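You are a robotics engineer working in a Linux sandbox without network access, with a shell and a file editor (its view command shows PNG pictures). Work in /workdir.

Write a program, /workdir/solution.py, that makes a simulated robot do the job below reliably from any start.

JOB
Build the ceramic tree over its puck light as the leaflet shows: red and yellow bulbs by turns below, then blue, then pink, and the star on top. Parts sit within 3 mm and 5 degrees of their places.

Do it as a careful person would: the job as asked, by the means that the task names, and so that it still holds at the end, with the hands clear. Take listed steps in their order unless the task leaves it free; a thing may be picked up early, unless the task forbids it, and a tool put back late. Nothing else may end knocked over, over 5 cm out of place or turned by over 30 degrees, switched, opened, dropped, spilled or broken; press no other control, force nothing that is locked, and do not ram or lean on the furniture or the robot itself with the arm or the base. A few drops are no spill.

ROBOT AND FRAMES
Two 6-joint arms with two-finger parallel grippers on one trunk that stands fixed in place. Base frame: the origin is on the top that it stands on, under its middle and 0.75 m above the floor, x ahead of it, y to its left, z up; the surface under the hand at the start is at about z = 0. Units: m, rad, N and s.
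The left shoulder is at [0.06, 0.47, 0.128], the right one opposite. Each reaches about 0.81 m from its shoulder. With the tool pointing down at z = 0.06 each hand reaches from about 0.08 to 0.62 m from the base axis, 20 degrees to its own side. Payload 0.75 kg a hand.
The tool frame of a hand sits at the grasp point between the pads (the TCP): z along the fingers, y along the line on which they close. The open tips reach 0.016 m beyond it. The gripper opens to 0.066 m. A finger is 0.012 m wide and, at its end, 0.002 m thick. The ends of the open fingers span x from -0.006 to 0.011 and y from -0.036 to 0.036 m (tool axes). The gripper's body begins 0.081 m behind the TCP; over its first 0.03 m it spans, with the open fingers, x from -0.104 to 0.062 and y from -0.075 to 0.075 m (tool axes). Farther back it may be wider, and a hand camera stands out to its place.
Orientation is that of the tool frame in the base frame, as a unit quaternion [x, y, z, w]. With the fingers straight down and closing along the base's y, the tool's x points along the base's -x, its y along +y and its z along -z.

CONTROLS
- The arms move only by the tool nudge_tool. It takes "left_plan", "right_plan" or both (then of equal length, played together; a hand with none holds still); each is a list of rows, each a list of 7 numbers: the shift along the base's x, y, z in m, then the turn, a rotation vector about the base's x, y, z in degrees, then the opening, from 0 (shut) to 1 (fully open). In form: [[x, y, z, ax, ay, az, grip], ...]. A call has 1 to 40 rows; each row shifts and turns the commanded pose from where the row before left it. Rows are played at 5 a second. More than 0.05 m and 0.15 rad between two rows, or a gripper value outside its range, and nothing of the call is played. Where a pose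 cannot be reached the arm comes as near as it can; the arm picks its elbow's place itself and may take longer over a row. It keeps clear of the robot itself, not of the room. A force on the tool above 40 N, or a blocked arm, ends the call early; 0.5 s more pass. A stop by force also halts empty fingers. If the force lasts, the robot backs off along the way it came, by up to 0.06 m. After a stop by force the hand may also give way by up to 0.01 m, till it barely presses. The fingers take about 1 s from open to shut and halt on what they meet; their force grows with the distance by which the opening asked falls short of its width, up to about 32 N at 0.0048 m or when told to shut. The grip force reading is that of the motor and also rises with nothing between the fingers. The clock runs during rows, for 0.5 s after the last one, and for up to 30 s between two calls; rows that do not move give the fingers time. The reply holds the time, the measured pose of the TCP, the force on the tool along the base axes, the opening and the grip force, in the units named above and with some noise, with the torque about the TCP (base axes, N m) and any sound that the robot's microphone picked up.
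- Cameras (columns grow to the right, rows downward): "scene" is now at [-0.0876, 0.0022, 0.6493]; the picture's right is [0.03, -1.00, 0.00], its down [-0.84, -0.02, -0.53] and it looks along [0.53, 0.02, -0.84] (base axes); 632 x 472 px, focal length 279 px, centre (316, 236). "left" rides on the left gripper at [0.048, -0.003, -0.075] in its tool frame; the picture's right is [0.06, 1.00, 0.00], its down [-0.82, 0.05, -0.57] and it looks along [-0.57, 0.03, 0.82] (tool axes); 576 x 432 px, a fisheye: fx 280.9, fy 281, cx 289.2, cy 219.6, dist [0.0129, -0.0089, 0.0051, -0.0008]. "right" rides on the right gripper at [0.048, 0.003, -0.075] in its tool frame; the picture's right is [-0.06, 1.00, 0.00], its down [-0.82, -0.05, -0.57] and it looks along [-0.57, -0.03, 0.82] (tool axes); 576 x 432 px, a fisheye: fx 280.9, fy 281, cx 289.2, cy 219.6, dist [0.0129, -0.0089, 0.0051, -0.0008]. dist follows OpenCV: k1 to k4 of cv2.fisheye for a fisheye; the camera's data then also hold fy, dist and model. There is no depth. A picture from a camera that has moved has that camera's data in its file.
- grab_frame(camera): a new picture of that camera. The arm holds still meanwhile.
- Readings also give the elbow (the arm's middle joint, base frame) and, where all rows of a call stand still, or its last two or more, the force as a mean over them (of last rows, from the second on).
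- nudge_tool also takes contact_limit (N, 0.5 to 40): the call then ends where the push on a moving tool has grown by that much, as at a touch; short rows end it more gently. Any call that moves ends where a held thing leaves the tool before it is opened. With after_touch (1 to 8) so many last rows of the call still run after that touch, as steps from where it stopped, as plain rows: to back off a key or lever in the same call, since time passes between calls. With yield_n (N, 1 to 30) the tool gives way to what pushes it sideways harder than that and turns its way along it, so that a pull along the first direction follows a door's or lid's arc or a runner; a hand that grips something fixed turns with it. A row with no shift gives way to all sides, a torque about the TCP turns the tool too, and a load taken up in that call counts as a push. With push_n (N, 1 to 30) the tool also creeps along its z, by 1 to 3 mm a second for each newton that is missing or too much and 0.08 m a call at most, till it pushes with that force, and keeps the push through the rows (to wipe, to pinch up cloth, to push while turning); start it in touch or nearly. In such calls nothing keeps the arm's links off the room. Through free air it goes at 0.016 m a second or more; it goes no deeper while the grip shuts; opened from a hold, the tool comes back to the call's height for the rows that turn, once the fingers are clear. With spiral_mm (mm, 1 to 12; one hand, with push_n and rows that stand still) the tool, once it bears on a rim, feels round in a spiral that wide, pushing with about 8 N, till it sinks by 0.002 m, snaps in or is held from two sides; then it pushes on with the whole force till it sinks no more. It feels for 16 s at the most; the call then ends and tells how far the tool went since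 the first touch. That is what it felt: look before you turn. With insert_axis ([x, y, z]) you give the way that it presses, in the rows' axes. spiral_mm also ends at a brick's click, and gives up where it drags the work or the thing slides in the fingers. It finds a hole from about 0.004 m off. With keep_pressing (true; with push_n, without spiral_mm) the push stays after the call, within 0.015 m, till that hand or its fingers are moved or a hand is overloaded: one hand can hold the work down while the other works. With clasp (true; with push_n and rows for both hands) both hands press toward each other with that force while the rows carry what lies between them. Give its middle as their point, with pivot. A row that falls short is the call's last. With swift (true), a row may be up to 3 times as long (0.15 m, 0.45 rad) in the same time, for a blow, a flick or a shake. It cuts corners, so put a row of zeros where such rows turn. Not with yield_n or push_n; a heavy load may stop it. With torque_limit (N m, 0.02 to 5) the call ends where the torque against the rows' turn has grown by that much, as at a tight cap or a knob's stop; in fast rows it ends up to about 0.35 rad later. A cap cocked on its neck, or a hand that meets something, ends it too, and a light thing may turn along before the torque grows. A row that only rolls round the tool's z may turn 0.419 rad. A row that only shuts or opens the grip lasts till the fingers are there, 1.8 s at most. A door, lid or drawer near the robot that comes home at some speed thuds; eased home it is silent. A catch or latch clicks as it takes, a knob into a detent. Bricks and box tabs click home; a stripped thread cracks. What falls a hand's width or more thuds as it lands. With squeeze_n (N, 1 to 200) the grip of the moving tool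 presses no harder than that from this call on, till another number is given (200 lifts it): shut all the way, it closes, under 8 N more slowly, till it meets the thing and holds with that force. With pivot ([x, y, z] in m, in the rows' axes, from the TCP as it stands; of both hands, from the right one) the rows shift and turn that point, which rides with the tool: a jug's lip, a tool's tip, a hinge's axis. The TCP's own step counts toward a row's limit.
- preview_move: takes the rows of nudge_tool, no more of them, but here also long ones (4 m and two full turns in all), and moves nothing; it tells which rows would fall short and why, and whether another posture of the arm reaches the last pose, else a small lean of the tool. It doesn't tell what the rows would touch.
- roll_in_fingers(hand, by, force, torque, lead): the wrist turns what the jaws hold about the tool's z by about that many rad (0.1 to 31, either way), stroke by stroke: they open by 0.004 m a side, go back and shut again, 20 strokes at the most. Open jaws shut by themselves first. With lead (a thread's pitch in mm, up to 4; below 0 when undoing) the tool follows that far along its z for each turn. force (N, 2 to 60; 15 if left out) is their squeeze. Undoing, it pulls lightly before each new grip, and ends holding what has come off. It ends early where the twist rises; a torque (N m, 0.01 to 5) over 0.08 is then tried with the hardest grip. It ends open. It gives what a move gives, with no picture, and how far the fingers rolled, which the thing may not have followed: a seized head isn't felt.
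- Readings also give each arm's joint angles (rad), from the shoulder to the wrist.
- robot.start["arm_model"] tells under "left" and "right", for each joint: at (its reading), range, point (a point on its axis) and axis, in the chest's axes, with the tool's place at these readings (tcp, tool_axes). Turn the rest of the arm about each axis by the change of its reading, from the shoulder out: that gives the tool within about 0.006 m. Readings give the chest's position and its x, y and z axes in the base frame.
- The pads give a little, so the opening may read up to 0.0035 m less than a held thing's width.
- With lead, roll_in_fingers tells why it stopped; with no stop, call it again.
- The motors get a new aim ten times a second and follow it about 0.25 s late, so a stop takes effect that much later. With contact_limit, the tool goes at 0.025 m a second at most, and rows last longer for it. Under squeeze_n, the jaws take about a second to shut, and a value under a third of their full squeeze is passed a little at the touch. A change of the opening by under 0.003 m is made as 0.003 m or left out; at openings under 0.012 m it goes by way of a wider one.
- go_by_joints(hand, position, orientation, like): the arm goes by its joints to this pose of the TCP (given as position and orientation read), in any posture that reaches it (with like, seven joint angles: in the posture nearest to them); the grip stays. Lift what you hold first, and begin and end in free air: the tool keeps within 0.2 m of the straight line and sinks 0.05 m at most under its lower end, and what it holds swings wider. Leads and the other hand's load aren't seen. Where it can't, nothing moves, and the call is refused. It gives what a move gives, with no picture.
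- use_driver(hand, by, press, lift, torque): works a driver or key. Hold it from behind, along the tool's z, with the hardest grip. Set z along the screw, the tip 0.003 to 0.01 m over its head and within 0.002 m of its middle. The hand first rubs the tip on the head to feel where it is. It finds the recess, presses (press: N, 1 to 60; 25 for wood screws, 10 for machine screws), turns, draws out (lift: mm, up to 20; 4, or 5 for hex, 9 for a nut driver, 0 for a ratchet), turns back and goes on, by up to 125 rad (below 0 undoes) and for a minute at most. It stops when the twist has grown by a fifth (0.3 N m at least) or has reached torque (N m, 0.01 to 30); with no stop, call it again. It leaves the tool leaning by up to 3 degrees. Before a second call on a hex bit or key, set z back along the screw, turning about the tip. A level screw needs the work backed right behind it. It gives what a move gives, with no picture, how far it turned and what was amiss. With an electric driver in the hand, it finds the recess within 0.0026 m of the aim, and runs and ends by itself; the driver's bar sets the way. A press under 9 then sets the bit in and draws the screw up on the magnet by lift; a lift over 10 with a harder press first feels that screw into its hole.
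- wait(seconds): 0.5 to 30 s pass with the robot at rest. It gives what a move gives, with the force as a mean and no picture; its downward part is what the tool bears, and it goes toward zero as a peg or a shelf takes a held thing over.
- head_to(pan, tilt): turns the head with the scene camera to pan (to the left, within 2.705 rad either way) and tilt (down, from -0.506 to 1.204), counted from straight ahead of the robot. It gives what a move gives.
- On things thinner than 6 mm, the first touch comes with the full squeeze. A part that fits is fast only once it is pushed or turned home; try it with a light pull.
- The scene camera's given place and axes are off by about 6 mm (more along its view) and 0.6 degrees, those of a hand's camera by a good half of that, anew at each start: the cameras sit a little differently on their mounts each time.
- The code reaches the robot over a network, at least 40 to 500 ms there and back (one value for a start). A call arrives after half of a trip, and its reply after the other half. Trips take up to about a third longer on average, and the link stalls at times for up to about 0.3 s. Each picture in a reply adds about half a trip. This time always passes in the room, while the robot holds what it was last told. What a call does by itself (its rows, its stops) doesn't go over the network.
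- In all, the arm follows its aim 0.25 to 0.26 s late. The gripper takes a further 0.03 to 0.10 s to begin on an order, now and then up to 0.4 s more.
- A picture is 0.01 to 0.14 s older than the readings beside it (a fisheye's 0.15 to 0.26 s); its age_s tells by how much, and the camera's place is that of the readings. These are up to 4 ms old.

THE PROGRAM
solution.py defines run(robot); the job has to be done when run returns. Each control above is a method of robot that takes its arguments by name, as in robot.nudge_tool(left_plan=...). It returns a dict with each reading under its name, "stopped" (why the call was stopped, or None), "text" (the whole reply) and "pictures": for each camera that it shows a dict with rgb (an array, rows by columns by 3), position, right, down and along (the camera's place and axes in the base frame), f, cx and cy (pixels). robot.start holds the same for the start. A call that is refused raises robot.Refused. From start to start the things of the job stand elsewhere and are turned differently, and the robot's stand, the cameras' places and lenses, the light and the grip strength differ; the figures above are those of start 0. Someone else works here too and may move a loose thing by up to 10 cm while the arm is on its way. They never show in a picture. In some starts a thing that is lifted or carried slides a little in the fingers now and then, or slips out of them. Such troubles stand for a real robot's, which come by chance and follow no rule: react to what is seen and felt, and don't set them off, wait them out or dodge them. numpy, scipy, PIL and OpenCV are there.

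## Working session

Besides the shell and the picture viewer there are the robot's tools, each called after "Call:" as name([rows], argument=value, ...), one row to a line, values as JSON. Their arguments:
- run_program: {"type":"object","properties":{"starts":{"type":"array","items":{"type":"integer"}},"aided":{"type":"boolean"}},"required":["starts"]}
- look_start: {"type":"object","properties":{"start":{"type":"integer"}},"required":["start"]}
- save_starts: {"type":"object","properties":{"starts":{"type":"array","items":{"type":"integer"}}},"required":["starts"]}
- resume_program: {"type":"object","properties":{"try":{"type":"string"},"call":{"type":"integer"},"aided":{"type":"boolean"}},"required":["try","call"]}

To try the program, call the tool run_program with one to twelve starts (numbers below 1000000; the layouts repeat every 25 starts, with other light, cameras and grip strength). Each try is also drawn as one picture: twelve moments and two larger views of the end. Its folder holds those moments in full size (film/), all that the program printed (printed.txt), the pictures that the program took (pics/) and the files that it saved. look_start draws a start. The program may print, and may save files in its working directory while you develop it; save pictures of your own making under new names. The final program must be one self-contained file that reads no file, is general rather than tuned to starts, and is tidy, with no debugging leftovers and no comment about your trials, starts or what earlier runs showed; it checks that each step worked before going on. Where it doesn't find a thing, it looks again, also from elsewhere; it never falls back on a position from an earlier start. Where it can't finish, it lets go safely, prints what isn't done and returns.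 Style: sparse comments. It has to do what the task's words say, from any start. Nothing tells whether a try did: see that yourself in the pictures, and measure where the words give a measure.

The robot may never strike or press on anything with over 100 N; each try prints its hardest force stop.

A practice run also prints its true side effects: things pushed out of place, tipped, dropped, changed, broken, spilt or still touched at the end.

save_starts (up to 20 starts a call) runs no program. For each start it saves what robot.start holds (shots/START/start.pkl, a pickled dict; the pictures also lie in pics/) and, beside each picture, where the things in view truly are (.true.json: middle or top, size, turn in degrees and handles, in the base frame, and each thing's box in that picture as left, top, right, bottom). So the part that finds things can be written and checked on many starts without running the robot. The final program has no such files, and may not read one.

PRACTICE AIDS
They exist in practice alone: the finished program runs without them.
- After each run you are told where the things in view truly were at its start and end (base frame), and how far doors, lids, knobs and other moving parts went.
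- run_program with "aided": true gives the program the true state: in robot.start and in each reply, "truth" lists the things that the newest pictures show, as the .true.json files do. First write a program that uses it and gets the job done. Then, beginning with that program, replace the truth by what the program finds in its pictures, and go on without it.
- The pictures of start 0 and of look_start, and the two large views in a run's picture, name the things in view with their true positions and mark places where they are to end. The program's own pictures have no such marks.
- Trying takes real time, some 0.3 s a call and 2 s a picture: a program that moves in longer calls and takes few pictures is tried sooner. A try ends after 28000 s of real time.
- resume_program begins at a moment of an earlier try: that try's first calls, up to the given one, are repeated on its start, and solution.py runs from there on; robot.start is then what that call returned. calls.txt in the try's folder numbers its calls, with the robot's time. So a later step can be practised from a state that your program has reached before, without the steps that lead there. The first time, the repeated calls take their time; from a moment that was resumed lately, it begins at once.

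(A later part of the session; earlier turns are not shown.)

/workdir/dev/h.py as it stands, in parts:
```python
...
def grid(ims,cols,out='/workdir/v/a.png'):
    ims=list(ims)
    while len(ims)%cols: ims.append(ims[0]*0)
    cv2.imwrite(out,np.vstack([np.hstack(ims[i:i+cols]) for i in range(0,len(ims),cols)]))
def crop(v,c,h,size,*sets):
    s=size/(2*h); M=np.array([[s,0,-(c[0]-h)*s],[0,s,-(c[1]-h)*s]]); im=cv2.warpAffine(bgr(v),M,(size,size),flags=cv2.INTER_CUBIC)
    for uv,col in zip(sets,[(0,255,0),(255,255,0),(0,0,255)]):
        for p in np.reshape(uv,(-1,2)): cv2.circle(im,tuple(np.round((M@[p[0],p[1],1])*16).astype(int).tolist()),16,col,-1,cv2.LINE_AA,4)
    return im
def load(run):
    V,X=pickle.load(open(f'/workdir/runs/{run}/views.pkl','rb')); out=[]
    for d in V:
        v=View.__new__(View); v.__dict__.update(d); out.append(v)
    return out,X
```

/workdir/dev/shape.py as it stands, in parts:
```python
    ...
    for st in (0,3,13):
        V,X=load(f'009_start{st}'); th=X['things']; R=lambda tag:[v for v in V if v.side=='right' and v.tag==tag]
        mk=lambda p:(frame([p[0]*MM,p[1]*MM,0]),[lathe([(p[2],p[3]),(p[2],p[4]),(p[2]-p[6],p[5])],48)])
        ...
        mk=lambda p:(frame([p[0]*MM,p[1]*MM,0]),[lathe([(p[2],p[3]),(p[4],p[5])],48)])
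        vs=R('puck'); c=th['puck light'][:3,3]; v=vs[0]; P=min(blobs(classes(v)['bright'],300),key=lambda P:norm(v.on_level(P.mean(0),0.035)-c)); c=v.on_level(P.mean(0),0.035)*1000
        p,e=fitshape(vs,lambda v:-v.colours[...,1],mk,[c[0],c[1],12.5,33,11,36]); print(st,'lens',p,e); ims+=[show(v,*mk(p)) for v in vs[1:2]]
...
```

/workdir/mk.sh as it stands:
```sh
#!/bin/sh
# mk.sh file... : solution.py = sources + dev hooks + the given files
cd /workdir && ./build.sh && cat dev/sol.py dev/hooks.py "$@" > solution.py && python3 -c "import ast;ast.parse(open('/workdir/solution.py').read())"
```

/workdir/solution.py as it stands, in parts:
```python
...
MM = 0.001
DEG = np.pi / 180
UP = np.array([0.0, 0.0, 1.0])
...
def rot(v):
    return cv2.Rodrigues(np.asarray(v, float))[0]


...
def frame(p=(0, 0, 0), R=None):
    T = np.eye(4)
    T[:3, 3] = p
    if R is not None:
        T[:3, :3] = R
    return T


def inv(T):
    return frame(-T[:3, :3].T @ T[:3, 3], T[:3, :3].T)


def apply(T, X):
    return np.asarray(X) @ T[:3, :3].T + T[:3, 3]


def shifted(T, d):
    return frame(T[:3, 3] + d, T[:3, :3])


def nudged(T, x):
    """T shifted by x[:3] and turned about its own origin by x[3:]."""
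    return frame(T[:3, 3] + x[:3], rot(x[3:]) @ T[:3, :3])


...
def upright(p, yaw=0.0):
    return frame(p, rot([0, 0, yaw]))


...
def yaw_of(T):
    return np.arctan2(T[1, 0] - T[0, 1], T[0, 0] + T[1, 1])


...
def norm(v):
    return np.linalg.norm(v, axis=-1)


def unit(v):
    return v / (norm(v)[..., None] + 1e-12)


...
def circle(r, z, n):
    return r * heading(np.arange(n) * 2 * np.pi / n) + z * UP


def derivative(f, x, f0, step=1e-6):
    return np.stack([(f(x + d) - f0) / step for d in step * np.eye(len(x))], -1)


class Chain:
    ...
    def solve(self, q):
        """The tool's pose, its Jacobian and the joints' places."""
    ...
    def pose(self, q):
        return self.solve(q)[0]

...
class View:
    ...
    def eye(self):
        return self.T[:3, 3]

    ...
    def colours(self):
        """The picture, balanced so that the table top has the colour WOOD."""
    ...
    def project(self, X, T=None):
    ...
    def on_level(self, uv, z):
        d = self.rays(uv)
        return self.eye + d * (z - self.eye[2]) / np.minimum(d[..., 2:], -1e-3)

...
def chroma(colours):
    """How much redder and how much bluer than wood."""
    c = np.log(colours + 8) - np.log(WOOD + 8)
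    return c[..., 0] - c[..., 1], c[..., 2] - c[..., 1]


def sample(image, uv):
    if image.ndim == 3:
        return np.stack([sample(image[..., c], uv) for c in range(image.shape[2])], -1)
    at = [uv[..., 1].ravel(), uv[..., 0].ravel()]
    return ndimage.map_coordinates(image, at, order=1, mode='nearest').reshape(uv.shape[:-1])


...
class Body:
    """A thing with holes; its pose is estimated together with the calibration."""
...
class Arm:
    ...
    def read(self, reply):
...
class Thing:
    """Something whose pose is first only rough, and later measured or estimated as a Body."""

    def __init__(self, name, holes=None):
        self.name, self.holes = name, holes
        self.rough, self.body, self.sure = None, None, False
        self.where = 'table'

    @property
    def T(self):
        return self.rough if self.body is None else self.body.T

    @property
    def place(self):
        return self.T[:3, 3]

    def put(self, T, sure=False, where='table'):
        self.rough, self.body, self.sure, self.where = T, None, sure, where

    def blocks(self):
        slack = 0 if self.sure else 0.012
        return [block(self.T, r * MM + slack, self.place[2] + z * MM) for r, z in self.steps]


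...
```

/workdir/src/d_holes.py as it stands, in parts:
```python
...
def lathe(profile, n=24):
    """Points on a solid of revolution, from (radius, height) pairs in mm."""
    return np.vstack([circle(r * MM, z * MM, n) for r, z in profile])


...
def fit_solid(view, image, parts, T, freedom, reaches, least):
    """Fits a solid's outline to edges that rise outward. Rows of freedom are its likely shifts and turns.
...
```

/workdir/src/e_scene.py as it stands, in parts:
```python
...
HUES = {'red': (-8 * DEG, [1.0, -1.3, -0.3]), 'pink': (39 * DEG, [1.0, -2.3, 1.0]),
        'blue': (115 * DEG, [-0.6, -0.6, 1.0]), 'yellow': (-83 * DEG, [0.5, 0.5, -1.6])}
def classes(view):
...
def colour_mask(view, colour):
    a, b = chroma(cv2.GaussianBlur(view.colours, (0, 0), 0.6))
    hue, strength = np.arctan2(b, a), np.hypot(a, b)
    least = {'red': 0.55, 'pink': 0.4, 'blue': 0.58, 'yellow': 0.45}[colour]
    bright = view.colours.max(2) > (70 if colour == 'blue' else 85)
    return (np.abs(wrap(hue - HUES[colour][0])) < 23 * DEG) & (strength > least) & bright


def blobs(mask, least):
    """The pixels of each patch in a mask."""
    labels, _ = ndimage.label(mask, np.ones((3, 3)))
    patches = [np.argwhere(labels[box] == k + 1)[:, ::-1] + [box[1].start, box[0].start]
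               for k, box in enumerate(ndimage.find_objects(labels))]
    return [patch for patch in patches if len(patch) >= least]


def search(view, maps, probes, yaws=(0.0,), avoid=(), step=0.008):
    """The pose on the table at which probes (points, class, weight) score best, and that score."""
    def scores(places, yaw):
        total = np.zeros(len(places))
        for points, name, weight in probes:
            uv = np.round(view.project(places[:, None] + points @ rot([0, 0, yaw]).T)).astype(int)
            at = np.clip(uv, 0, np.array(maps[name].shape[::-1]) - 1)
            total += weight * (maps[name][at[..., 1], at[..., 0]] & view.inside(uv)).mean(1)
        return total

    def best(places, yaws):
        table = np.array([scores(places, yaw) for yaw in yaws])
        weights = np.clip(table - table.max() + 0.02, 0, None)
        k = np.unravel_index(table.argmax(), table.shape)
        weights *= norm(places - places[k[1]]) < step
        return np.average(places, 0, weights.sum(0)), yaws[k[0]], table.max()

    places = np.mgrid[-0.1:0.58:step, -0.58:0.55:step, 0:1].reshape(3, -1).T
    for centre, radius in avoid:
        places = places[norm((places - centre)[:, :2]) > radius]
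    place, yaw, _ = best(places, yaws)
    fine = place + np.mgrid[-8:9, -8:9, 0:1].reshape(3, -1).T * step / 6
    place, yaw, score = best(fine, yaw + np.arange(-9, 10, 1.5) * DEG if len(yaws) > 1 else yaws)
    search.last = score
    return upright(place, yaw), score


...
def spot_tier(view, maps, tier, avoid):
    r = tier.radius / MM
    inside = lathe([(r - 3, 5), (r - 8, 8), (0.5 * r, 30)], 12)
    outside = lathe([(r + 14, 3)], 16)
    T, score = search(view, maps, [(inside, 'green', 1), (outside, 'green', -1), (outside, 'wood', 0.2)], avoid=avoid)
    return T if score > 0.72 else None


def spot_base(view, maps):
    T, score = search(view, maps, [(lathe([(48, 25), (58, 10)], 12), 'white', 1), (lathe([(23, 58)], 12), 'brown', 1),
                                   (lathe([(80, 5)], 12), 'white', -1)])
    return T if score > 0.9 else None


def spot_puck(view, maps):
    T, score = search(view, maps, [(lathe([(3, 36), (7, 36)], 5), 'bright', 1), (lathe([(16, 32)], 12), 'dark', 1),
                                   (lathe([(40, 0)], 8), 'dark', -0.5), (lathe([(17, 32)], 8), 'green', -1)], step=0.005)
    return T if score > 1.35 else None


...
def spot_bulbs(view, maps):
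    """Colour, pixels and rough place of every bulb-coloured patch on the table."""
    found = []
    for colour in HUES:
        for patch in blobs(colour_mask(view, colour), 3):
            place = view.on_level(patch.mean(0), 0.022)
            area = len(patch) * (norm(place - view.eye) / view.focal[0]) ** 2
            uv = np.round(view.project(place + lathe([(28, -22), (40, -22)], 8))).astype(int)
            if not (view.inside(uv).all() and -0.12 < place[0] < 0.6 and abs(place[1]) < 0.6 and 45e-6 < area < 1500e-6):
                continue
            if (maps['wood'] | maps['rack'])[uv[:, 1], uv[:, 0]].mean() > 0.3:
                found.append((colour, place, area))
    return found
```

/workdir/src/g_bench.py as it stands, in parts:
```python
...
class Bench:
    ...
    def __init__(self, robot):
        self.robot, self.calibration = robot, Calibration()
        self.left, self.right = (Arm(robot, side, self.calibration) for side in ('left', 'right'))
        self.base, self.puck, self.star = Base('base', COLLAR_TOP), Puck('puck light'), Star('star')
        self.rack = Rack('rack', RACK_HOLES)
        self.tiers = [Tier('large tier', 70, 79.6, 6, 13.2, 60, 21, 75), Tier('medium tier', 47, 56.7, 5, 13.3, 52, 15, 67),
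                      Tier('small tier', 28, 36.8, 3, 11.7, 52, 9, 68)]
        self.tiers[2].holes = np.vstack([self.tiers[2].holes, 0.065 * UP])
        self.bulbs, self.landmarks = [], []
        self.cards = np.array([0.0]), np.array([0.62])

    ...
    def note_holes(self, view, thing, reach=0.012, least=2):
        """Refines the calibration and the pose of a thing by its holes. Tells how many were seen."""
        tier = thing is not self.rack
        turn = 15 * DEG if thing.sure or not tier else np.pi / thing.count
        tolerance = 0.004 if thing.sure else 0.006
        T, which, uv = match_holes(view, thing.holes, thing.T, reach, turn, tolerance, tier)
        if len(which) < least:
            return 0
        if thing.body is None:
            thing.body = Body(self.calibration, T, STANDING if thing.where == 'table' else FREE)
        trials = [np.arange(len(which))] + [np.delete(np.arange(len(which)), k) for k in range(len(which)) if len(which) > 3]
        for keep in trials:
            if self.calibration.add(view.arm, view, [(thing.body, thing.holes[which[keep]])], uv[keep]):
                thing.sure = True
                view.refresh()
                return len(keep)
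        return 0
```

View /workdir/v/a.png

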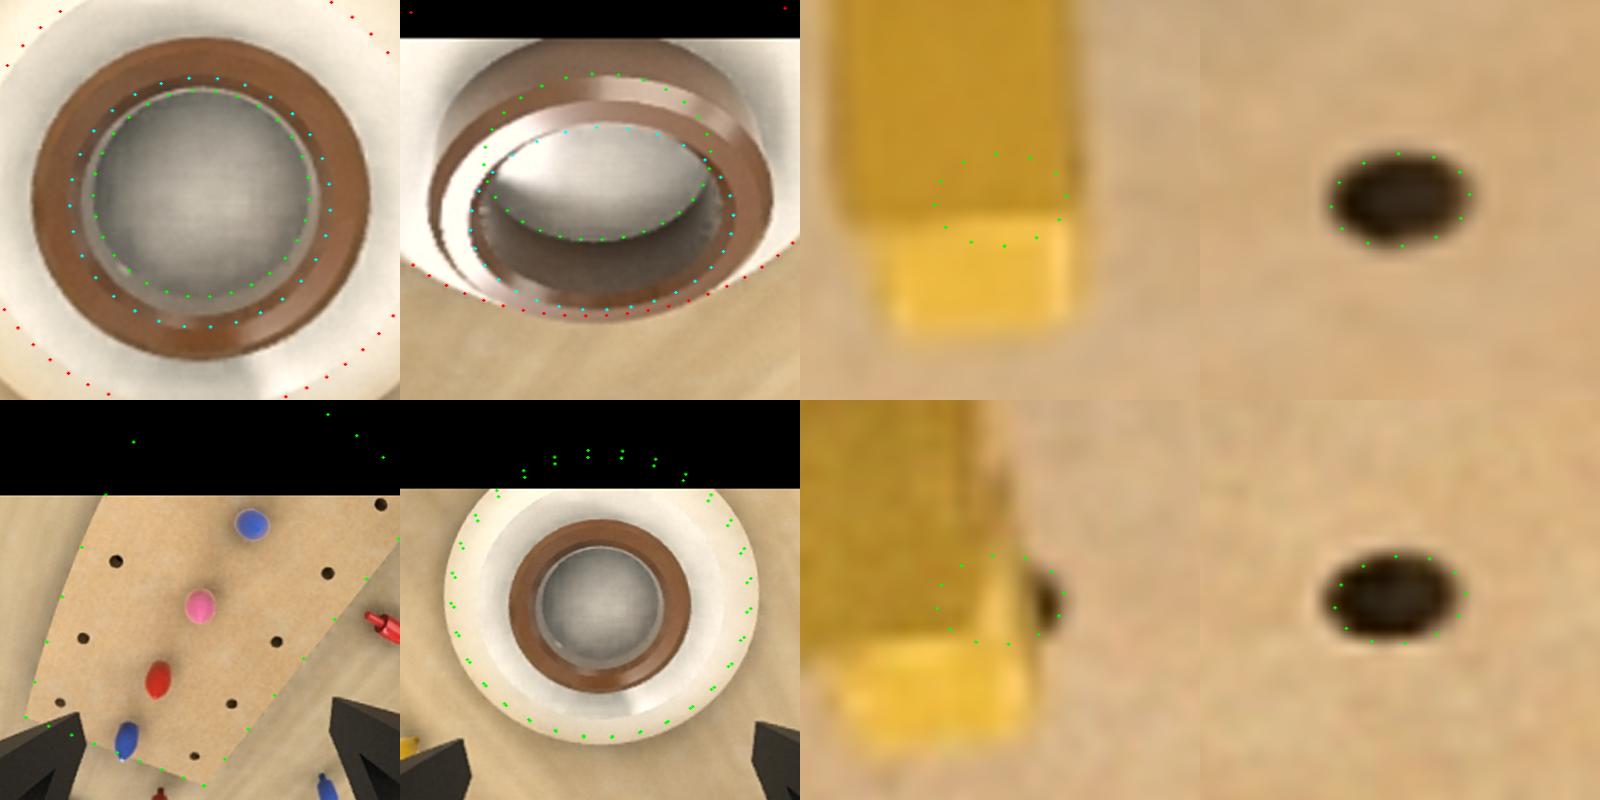

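```bash
cd /workdir
cat > src/d_parts.py <<'E'


# ---------------------------------------------------------------- the parts

def star_parts():
    angle = np.pi / 2 + np.arange(10) * np.pi / 5
    rim = np.where(np.arange(10) % 2, 8.3, 20.1)[:, None] * np.c_[0 * angle, np.cos(angle), np.sin(angle)]
    kites = [np.array([rim[k - 1], rim[k], rim[k + 1], [0, 0, 0]]) + 34 * UP for k in range(0, 10, 2)]
    return [np.vstack([kite + [3.6, 0, 0], kite - [3.6, 0, 0]]) * MM for kite in kites] + [lathe([(5.2, 10), (5.2, 26)], 12)]


PEG = 0.010
PEG_PART = lathe([(2.2, 0), (2.2, 10)], 12)
RACK_TOP = 0.0175
RACK_HALF = np.array([0.059, 0.103])
RACK_HOLES = np.array([[0.042 * i, 0.042 * j, RACK_TOP] for i in range(-1, 2) for j in range(-2, 3)])
COLLAR = [lathe([(28, 35.3), (28, 49), (24.6, 52)], 48)]
COLLAR_TOP = np.array([[0, 0, 0.052]])
BASE_SEAT = 0.035
SOCKET_TOP = 0.0022


def block(T, radius, top, half=(0, 0)):
    """An obstacle: a rounded box that stands on the table."""
    return [T[0, 3], T[1, 3], yaw_of(T), *half, radius, top]


class Thing:
    """Something whose pose is first only rough, and later measured or estimated as a Body.

    Its frame has z along its axis and the origin at its lower end. It is on the table, in a hand or in the tree.
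    """
    symmetry = None

    def __init__(self, name, holes=None):
        self.name, self.holes = name, holes
        self.put(None)

    @property
    def T(self):
        return self.rough if self.body is None else self.body.T

    @property
    def place(self):
        return self.T[:3, 3]

    def put(self, T, sure=False, where='table'):
        self.rough, self.body, self.sure, self.where = T, None, sure, where

    def blocks(self):
        slack = 0 if self.sure else 0.012
        return [block(self.T, r * MM + slack, self.place[2] + z * MM) for r, z in self.steps]

    @property
    def points(self):
        return lathe([(self.steps[0][0], 0)] + self.steps, 16)


class Base(Thing):
    steps = [(66, 15), (62, 24), (55, 31), (48, 36), (28, 52)]


class Puck(Thing):
    steps = [(18.3, 30), (12, 35)]
    lens = [lathe([(12.05, 29.7), (10.3, 33)], 36)]
    width, grip_height, squeeze, entry = 0.0366, 0.026, 15, 0.017


class Rack(Thing):
    def blocks(self):
        return [block(self.T, 0.001 if self.sure else 0.012, RACK_TOP, RACK_HALF)]

    def covers(self, p, margin=0.0):
        return (np.abs(apply(inv(self.T), p)[:2]) < RACK_HALF + margin).all()


class Tier(Thing):
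    squeeze, entry = 28, 0.017

    def __init__(self, name, colours, ring, hole_height, foot, top, shoulder, neck, height):
        self.sockets = circle(ring * MM, hole_height * MM, len(colours))
        super().__init__(name, self.sockets)
        self.colours, self.symmetry = colours, 2 * np.pi / len(colours)
        self.radius, self.shoulder, self.width = foot * MM, shoulder * MM, 2 * neck * MM
        self.grip_height = self.shoulder + 0.010
        self.steps = [(foot + (top - foot) * k / 8, shoulder * (k + 1) / 9) for k in range(9)] + [(neck, height)]

    def blocks(self):
        if not self.sure:
            return super().blocks() + [block(self.T, norm(self.sockets[0, :2]) + 0.02, self.place[2] + 0.016)]
        return super().blocks() + [block(frame(p), 0.0095, p[2] + SOCKET_TOP) for p in apply(self.T, self.sockets)]

    @property
    def points(self):
        return np.vstack([lathe([(self.radius / MM, 0)], 24)] + [p * [1, 1, 0] + circle(0.0095, 0, 6) for p in self.sockets])


class Bulb(Thing):
    steps = [(2.2, 10), (6.1, 12), (6.1, 24)]
    parts = [lathe([(4.8, 10), (6.1, 11.3), (6.1, 24), (4.7, 29), (2.8, 33), (0.9, 36.5)]), PEG_PART]
    width, grip_height, squeeze, entry = 0.0122, 0.020, 10, PEG

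    def __init__(self, colour):
        super().__init__(colour + ' bulb')
        self.colour = colour

    @property
    def lying(self):
        return self.T[2, 2] < 0.5

    @property
    def middle(self):
        return apply(self.T, 0.021 * UP)

    def blocks(self):
        if not self.sure:
            return [block(self.T, 0.018, 0.045)]
        if self.lying:
            along = upright(apply(self.T, 0.0185 * UP), np.arctan2(self.T[1, 2], self.T[0, 2]))
            return [block(along, 0.0062, self.place[2] + 0.0062, (0.0125, 0))]
        return [block(self.T, 0.0062, self.place[2] + 0.029), block(self.T, 0.004, self.place[2] + 0.037)]


class Star(Thing):
    colour, symmetry = 'yellow', np.pi
    parts = star_parts() + [PEG_PART]
    width, grip_height, squeeze, entry = 0.0073, 0.037, 10, PEG

    @property
    def points(self):
        return np.vstack(self.parts[:5] + [PEG_PART[::3]])

    def blocks(self):
        return [block(self.T, 0.005, self.place[2] + 0.054, (0, 0.016)) if self.sure else block(self.T, 0.025, 0.065)]


def lying_pose(middle, yaw):
    """A bulb on its side, its tip toward yaw and its x axis down."""
    R = rot([0, 0, yaw]) @ rot([0, np.pi / 2, 0])
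    return frame(middle - 0.021 * R[:, 2], R)
E
cat >> src/d_holes.py <<'E'


def fit_points(view, X, uv, T, freedom):
    """The pose near T that puts points of a thing on their pixels, and the worst miss."""
    def miss(x):
        return (view.project(apply(nudged(T, x @ freedom), X)) - uv).ravel() / 0.4

    x = np.zeros(len(freedom))
    for _ in range(4):
        r = miss(x)
        J = derivative(miss, x, r)
        x = x - np.linalg.solve(J.T @ J + np.eye(len(x)), J.T @ r + x)
    return nudged(T, x @ freedom), 0.4 * np.abs(miss(x)).max()


def stencil(view, T, parts, shape, corner=(0, 0)):
    canvas = np.zeros(shape, np.uint8)
    for part in parts:
        hull = cv2.convexHull(np.round((view.project(apply(T, part)) - corner) * 8).astype(np.int32))
        cv2.fillConvexPoly(canvas, hull, 1, shift=3)
    return canvas


def match_solid(view, mask, parts, T, reach):
    """Shifts a solid level, by up to reach, until it best covers a patch of the mask. Gives score and pose."""
    X = apply(T, np.vstack(parts))
    centre, uv = X.mean(0), view.project(X)
    if not view.inside(view.project(centre)):
        return 0.0, T
    corner = np.floor(uv.min(0)) - 5
    size = (np.ceil(uv.max(0)) + 6 - corner).astype(int)
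    inside = stencil(view, T, parts, size[::-1], corner)
    band = cv2.dilate(inside, np.ones((7, 7))) - cv2.dilate(inside, np.ones((3, 3)))
    kernel = (inside / inside.sum() - 0.8 * band / band.sum()).astype(np.float32)
    pixels = int(reach * view.focal[0] / norm(centre - view.eye)) + 1
    window = cv2.warpAffine(mask.astype(np.float32), np.c_[np.eye(2), pixels - corner], tuple((size + 2 * pixels).tolist()))
    _, score, _, at = cv2.minMaxLoc(cv2.matchTemplate(window, kernel, cv2.TM_CCORR))
    return score, shifted(T, view.on_level(view.project(centre) + at - pixels, centre[2]) - centre)


def freedoms(R, shifts, turns):
    """Likely shifts (mm) along and turns (degrees) about the columns of R."""
    rows = np.r_[np.array(shifts) * MM, np.array(turns) * DEG][:, None] * np.kron(np.eye(2), R.T)
    return rows[norm(rows) > 0]
E
python3 - <<'E'
p='/workdir/src/e_scene.py'
s=open(p).read()
s=s.replace("lathe([(48, 25), (58, 10)], 12), 'white', 1), (lathe([(23, 58)], 12)","lathe([(48, 30), (60, 12)], 12), 'white', 1), (lathe([(24, 51)], 12)")
s=s.replace("lathe([(3, 36), (7, 36)], 5), 'bright', 1), (lathe([(16, 32)], 12)","lathe([(3, 33), (7, 33)], 5), 'bright', 1), (lathe([(16, 29)], 12)")
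s=s.replace("inside = lathe([(r - 3, 5), (r - 8, 8), (0.5 * r, 30)], 12)\n    outside = lathe([(r + 14, 3)], 16)","inside = lathe([(r - 7, 5), (r - 12, 8), (0.5 * r, 30)], 12)\n    outside = lathe([(r + 11, 3)], 16)")
s=s.replace("    search.last = score\n","")
s=s.replace("found.append((colour, place, area))","found.append((colour, place))")
s=s.replace('"""Colour, pixels and rough place of every','"""Colour and rough place of every')
s+='''

# ---------------------------------------------------------------- close measurements

def hue_edges(view, colour):
    return -view.colours @ np.float32(HUES[colour][1])


def measure_collar(view, T):
    a, b = chroma(cv2.GaussianBlur(view.colours, (0, 0), 1.0))
    ring = cv2.morphologyEx(((a > 0.1) & (view.colours[..., 1] < 150)).astype(np.uint8), cv2.MORPH_OPEN, np.ones((3, 3)))
    T, score = search(view, {'brown': ring, 'white': classes(view)['white']},
                      [(lathe([(24, 51), (26, 49)], 18), 'brown', 1), (lathe([(40, 35), (50, 30)], 18), 'white', 0.6)],
                      near=T[:3, 3], step=0.003)
    T, share = fit_solid(view, view.colours[..., 1:].sum(2), COLLAR, T, freedoms(np.eye(3), (4, 4, 0), (0, 0, 0)), (7, 4, 3), 20)
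    return T if score > 0.8 and share > 0.55 else None


def measure_puck(view, T, reach, freedom):
    maps = classes(view)
    score, T = match_solid(view, maps['bright'], Puck.lens, T, reach)
    rim = view.project(apply(T, lathe([(15.5, 29.7)], 12)))
    if score < 0.6 or sample(maps['dark'].astype(np.float32), rim).mean() < 0.5:
        return None
    T, share = fit_solid(view, -view.colours[..., 1], Puck.lens, T, freedom, (4, 3), 20)
    return T if share > 0.6 else None


def measure_bulb(view, mask, colour, pixel, rack):
    """The pose of a bulb near a pixel: upright or on its side, on the table or on the rack. Or None."""
    trials = []
    for floor, foot in ((0.0, 0.0), (RACK_TOP, RACK_TOP - PEG)):
        if floor and not rack.covers(view.on_level(pixel, 0.025), 0.01):
            continue
        poses = [frame(view.on_level(pixel, foot + 0.021) - 0.021 * UP)]
        poses += [lying_pose(view.on_level(pixel, floor + 0.0061), yaw) for yaw in np.arange(18) * 20 * DEG]
        for T in poses:
            score, T = match_solid(view, mask, Bulb.parts, T, 0.012)
            if rack.covers(apply(T, 0.021 * UP * (T[2, 2] < 0.5))) == bool(floor):
                trials.append((score, T))
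    best, image = (0.55, None), hue_edges(view, colour)
    for lying in (False, True):
        score, T = max((t for t in trials if (t[1][2, 2] < 0.5) == lying), key=lambda t: t[0], default=(0, None))
        if score > 0.45:
            T, share = fit_solid(view, image, Bulb.parts, T, freedoms(np.eye(3), (4, 4, 0), (0, 0, 15 * lying)), (4, 3, 2), 12)
            score = (match_solid(view, mask, Bulb.parts, T, 0.0)[0] + share) / 2
            if score > best[0]:
                best = score, T
    return best[1]


def measure_star(view, seats, reach=0.003):
    """The pose of the star, upright at one of the seats, or None."""
    mask = colour_mask(view, 'yellow')
    seats = [p for p in seats if sample(mask.astype(np.float32), view.project(p + lathe([(2, 28), (2, 36)], 3))).max() > 0.5]
    trials = [match_solid(view, mask, Star.parts, upright(p, yaw), reach) for p in seats for yaw in np.arange(12) * 15 * DEG]
    score, T = max(trials, key=lambda t: t[0], default=(0, None))
    if score < 0.68:
        return None
    T, share = fit_solid(view, hue_edges(view, 'yellow'), Star.parts, T, freedoms(np.eye(3), (2, 2, 0), (0, 0, 10)), (4, 3, 2), 12)
    return T if share > 0.5 else None
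'''
s=s.replace("def search(view, maps, probes, yaws=(0.0,), avoid=(), step=0.008):","def search(view, maps, probes, yaws=(0.0,), avoid=(), near=None, step=0.008):")
s=s.replace("    places = np.mgrid[-0.1:0.58:step, -0.58:0.55:step, 0:1].reshape(3, -1).T\n","""    if near is None:
        places = np.mgrid[-0.1:0.58:step, -0.58:0.55:step, 0:1].reshape(3, -1).T
    else:
        places = near + np.mgrid[-15:16, -15:16, 0:1].reshape(3, -1).T * step
""")
open(p,'w').write(s)
p='/workdir/src/g_bench.py'
s=open(p).read()
a=s.index("        self.tiers = [Tier("); b=s.index("        self.tiers[2].holes")
s=s[:a]+'''        self.tiers = [Tier('large tier', ['red', 'yellow'] * 3, 79.6, 13.2, 74, 35, 58, 21.3, 75),
                      Tier('medium tier', ['blue'] * 5, 56.7, 13.3, 50, 27, 50, 15.4, 67),
                      Tier('small tier', ['pink'] * 3, 36.8, 11.7, 31, 13, 50, 9.4, 68)]
'''+s[b:]
s=s.replace("thing.sure or not tier else np.pi / thing.count","thing.sure or not tier else thing.symmetry / 2")
open(p,'w').write(s)
E
./build.sh; cat > dev/t9.py <<'E'
from h import *
from shape import show
ims=[]
for st in (0,3,13):
    V,X=load(f'009_start{st}'); th=X['things']; rack=Rack('rack',RACK_HOLES); rack.put(th['rack'],True); out={}
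    t0=time.time()
    print('collar',[(v.side[0],(lambda T:None if T is None else np.round(T[:2,3]*1000,1).tolist())(measure_collar(v,th['base']))) for v in V if v.tag=='base'])
    print('puck',[(lambda T:None if T is None else np.round(T[:2,3]*1000,1).tolist())(measure_puck(v,th['puck light'],0.03,freedoms(np.eye(3),(4,4,0),(0,0,0)))) for v in V if v.tag=='puck'])
    S=[measure_star(v,apply(rack.T,RACK_HOLES)-PEG*UP) for v in V if v.tag in('rack','star')]
    print('star',[None if T is None else np.round(np.r_[T[:2,3]*1000,np.degrees(yaw_of(T))],1).tolist() for T in S]); star=[T for T in S if T is not None][-1]
    n=0
    for v in V:
        if v.side!='right': continue
        for col in HUES:
            mask=colour_mask(v,col)&~cv2.dilate(stencil(v,star,Star.parts,v.rgb.shape[:2]),np.ones((5,5))).astype(bool)
            for b in blobs(mask,40):
                p=v.on_level(b.mean(0),0.02); d=p-v.eye
                if norm(d)>0.26 or -unit(d)[2]<0.7 or p[0]>0.52 or norm(p[:2]-th['base'][:2,3])<0.06: continue
                T=measure_bulb(v,mask,col,b.mean(0),rack); n+=1
                if T is None: ims.append(crop(v,b.mean(0),35,130)); continue
                m=apply(T,0.0185*UP); key=next((k for k in out if k[0]==col and norm(np.array(k[1:])-m[:2])<0.015),(col,*m[:2].tolist()))
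                out.setdefault(key,[]).append(np.r_[m*1000,np.degrees(np.arctan2(T[1,2],T[0,2]))*(T[2,2]<0.5)])
    for k,a in out.items(): a=np.array(a); print('  ',k[0],len(a),np.median(a,0).round(1),np.ptp(a,axis=0).round(1))
    print(n,time.time()-t0)
grid(ims,12)
E
cd dev; python3 t9.py
```

```text
collar [('l', [303.2, -50.4]), ('l', [304.2, -51.0]), ('r', [303.9, -51.1]), ('r', None), ('r', [303.5, -51.5])]
puck [[184.5, -81.3], None, [184.5, -80.5]]
star [None, None, None, None, [299.8, -370.4, -0.6], None, [300.2, -369.5, -0.1]]
   pink 1 [ 395.7 -234.4   18.5    0. ] [0. 0. 0. 0.]
   red 4 [ 258.8 -244.2   26.     0. ] [0.4 0.6 0.  0. ]
   red 2 [ 216.9 -202.4   26.     0. ] [0.2 0.8 0.  0. ]
   pink 4 [ 216.6 -286.1   26.     0. ] [0.3 0.4 0.  0. ]
   pink 4 [ 258.6 -286.    26.     0. ] [0.8 0.8 0.  0. ]
   blue 5 [ 258.5 -328.    26.     0. ] [0.6 1.1 0.  0. ]
   blue 3 [ 216.7 -244.1   26.     0. ] [0.4 0.8 0.  0. ]
   blue 3 [ 258.6 -201.9   26.     0. ] [0.3 0.9 0.  0. ]
   yellow 5 [ 258.3 -370.3   26.     0. ] [0.5 1.  0.  0. ]
   yellow 2 [ 261.5 -149.8   18.5    0. ] [0.2 0.2 0.  0. ]
   red 1 [ 148.6 -266.5   18.5    0. ] [0. 0. 0. 0.]
   red 1 [ 211.7 -181.3    6.1  104.3] [0. 0. 0. 0.]
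   blue 1 [ 260.1 -182.     6.1  -94. ] [0. 0. 0. 0.]
   blue 1 [ 305.8 -458.7   18.5    0. ] [0. 0. 0. 0.]
   yellow 1 [ 418.2 -279.6   18.5    0. ] [0. 0. 0. 0.]
44 3.1343791484832764
collar [('l', [311.1, -53.3]), ('l', [311.3, -53.4]), ('r', [310.7, -52.6]), ('r', [310.7, -52.5]), ('r', [310.7, -52.8])]
puck [[99.2, -125.4], [99.0, -125.3], [99.4, -125.5]]
star [None, None, None, None, [303.7, -372.0, -0.9], None, None]
   yellow 1 [421.6 -53.5  18.5   0. ] [0. 0. 0. 0.]
   pink 2 [ 373.7 -146.6   18.5    0. ] [0.2 0.1 0.  0. ]
   yellow 2 [ 426.5 -228.8   12.3   18.8] [10.2  7.8 12.4 37.6]
   red 3 [ 263.9 -245.4   26.     0. ] [0.2 0.4 0.  0. ]
   red 2 [ 223.1 -151.1   18.5    0. ] [0.7 0.1 0.  0. ]
   pink 3 [ 263.4 -287.4   26.     0. ] [0.1 0.  0.  0. ]
   blue 1 [ 127.7 -216.8   18.5    0. ] [0. 0. 0. 0.]
   blue 4 [ 262.8 -329.5   26.     0. ] [0.6 0.7 0.  0. ]
   blue 2 [ 264.2 -203.8   26.     0. ] [0.2 0.2 0.  0. ]
   red 2 [ 167.3 -325.6    6.1 -172.7] [0.1 0.3 0.  0.2]
   blue 1 [ 139.6 -330.5   18.5    0. ] [0. 0. 0. 0.]
   yellow 2 [ 312.3 -445.6   18.5    0. ] [0.6 0.3 0.  0. ]
   blue 1 [ 436.4 -310.    18.5    0. ] [0. 0. 0. 0.]
   pink 1 [  71.7 -201.8   18.5    0. ] [0. 0. 0. 0.]
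31 2.5378682613372803
collar [('l', [363.1, -48.4]), ('l', [364.8, -48.6]), ('r', [362.2, -46.4]), ('r', None), ('r', [362.3, -46.6])]
puck [[210.1, -122.2], None, [210.3, -122.1]]
star [None, None, None, [360.2, -365.0, 0.9], [360.5, -366.1, 0.5], None, [360.9, -365.2, 0.5]]
   red 3 [ 406.1 -151.7   18.5    0. ] [0.6 0.7 0.  0. ]
   pink 4 [ 429.7 -248.7    6.1    2.8] [0.4 0.4 0.  0.7]
   red 4 [ 318.6 -239.8   26.     0. ] [0.6 0.4 0.  0. ]
   pink 4 [ 318.6 -281.9   26.     0. ] [0.5 0.3 0.  0. ]
   blue 6 [ 318.7 -324.    26.     0. ] [1. 1. 0. 0.]
   blue 4 [ 318. -198.   26.    0.] [0.6 0.4 0.  0. ]
   yellow 4 [ 319.  -365.7   26.     0. ] [0.6 0.6 0.  0. ]
   yellow 4 [ 360.5 -281.6   26.     0. ] [0.7 0.4 0.  0. ]
   yellow 3 [ 288.1 -154.8   18.5    0. ] [0.4 0.7 0.  0. ]
   red 3 [ 276.8 -324.3   26.     0. ] [0.7 0.5 0.  0. ]
   pink 1 [ 229.4 -272.1    6.1  170.1] [0. 0. 0. 0.]
   blue 1 [ 224.6 -414.2   18.5    0. ] [0. 0. 0. 0.]
   blue 1 [ 479.5 -339.9   18.5    0. ] [0. 0. 0. 0.]
   blue 1 [ 140.5 -115.7   18.5    0. ] [0. 0. 0. 0.]
47 3.155156373977661
```

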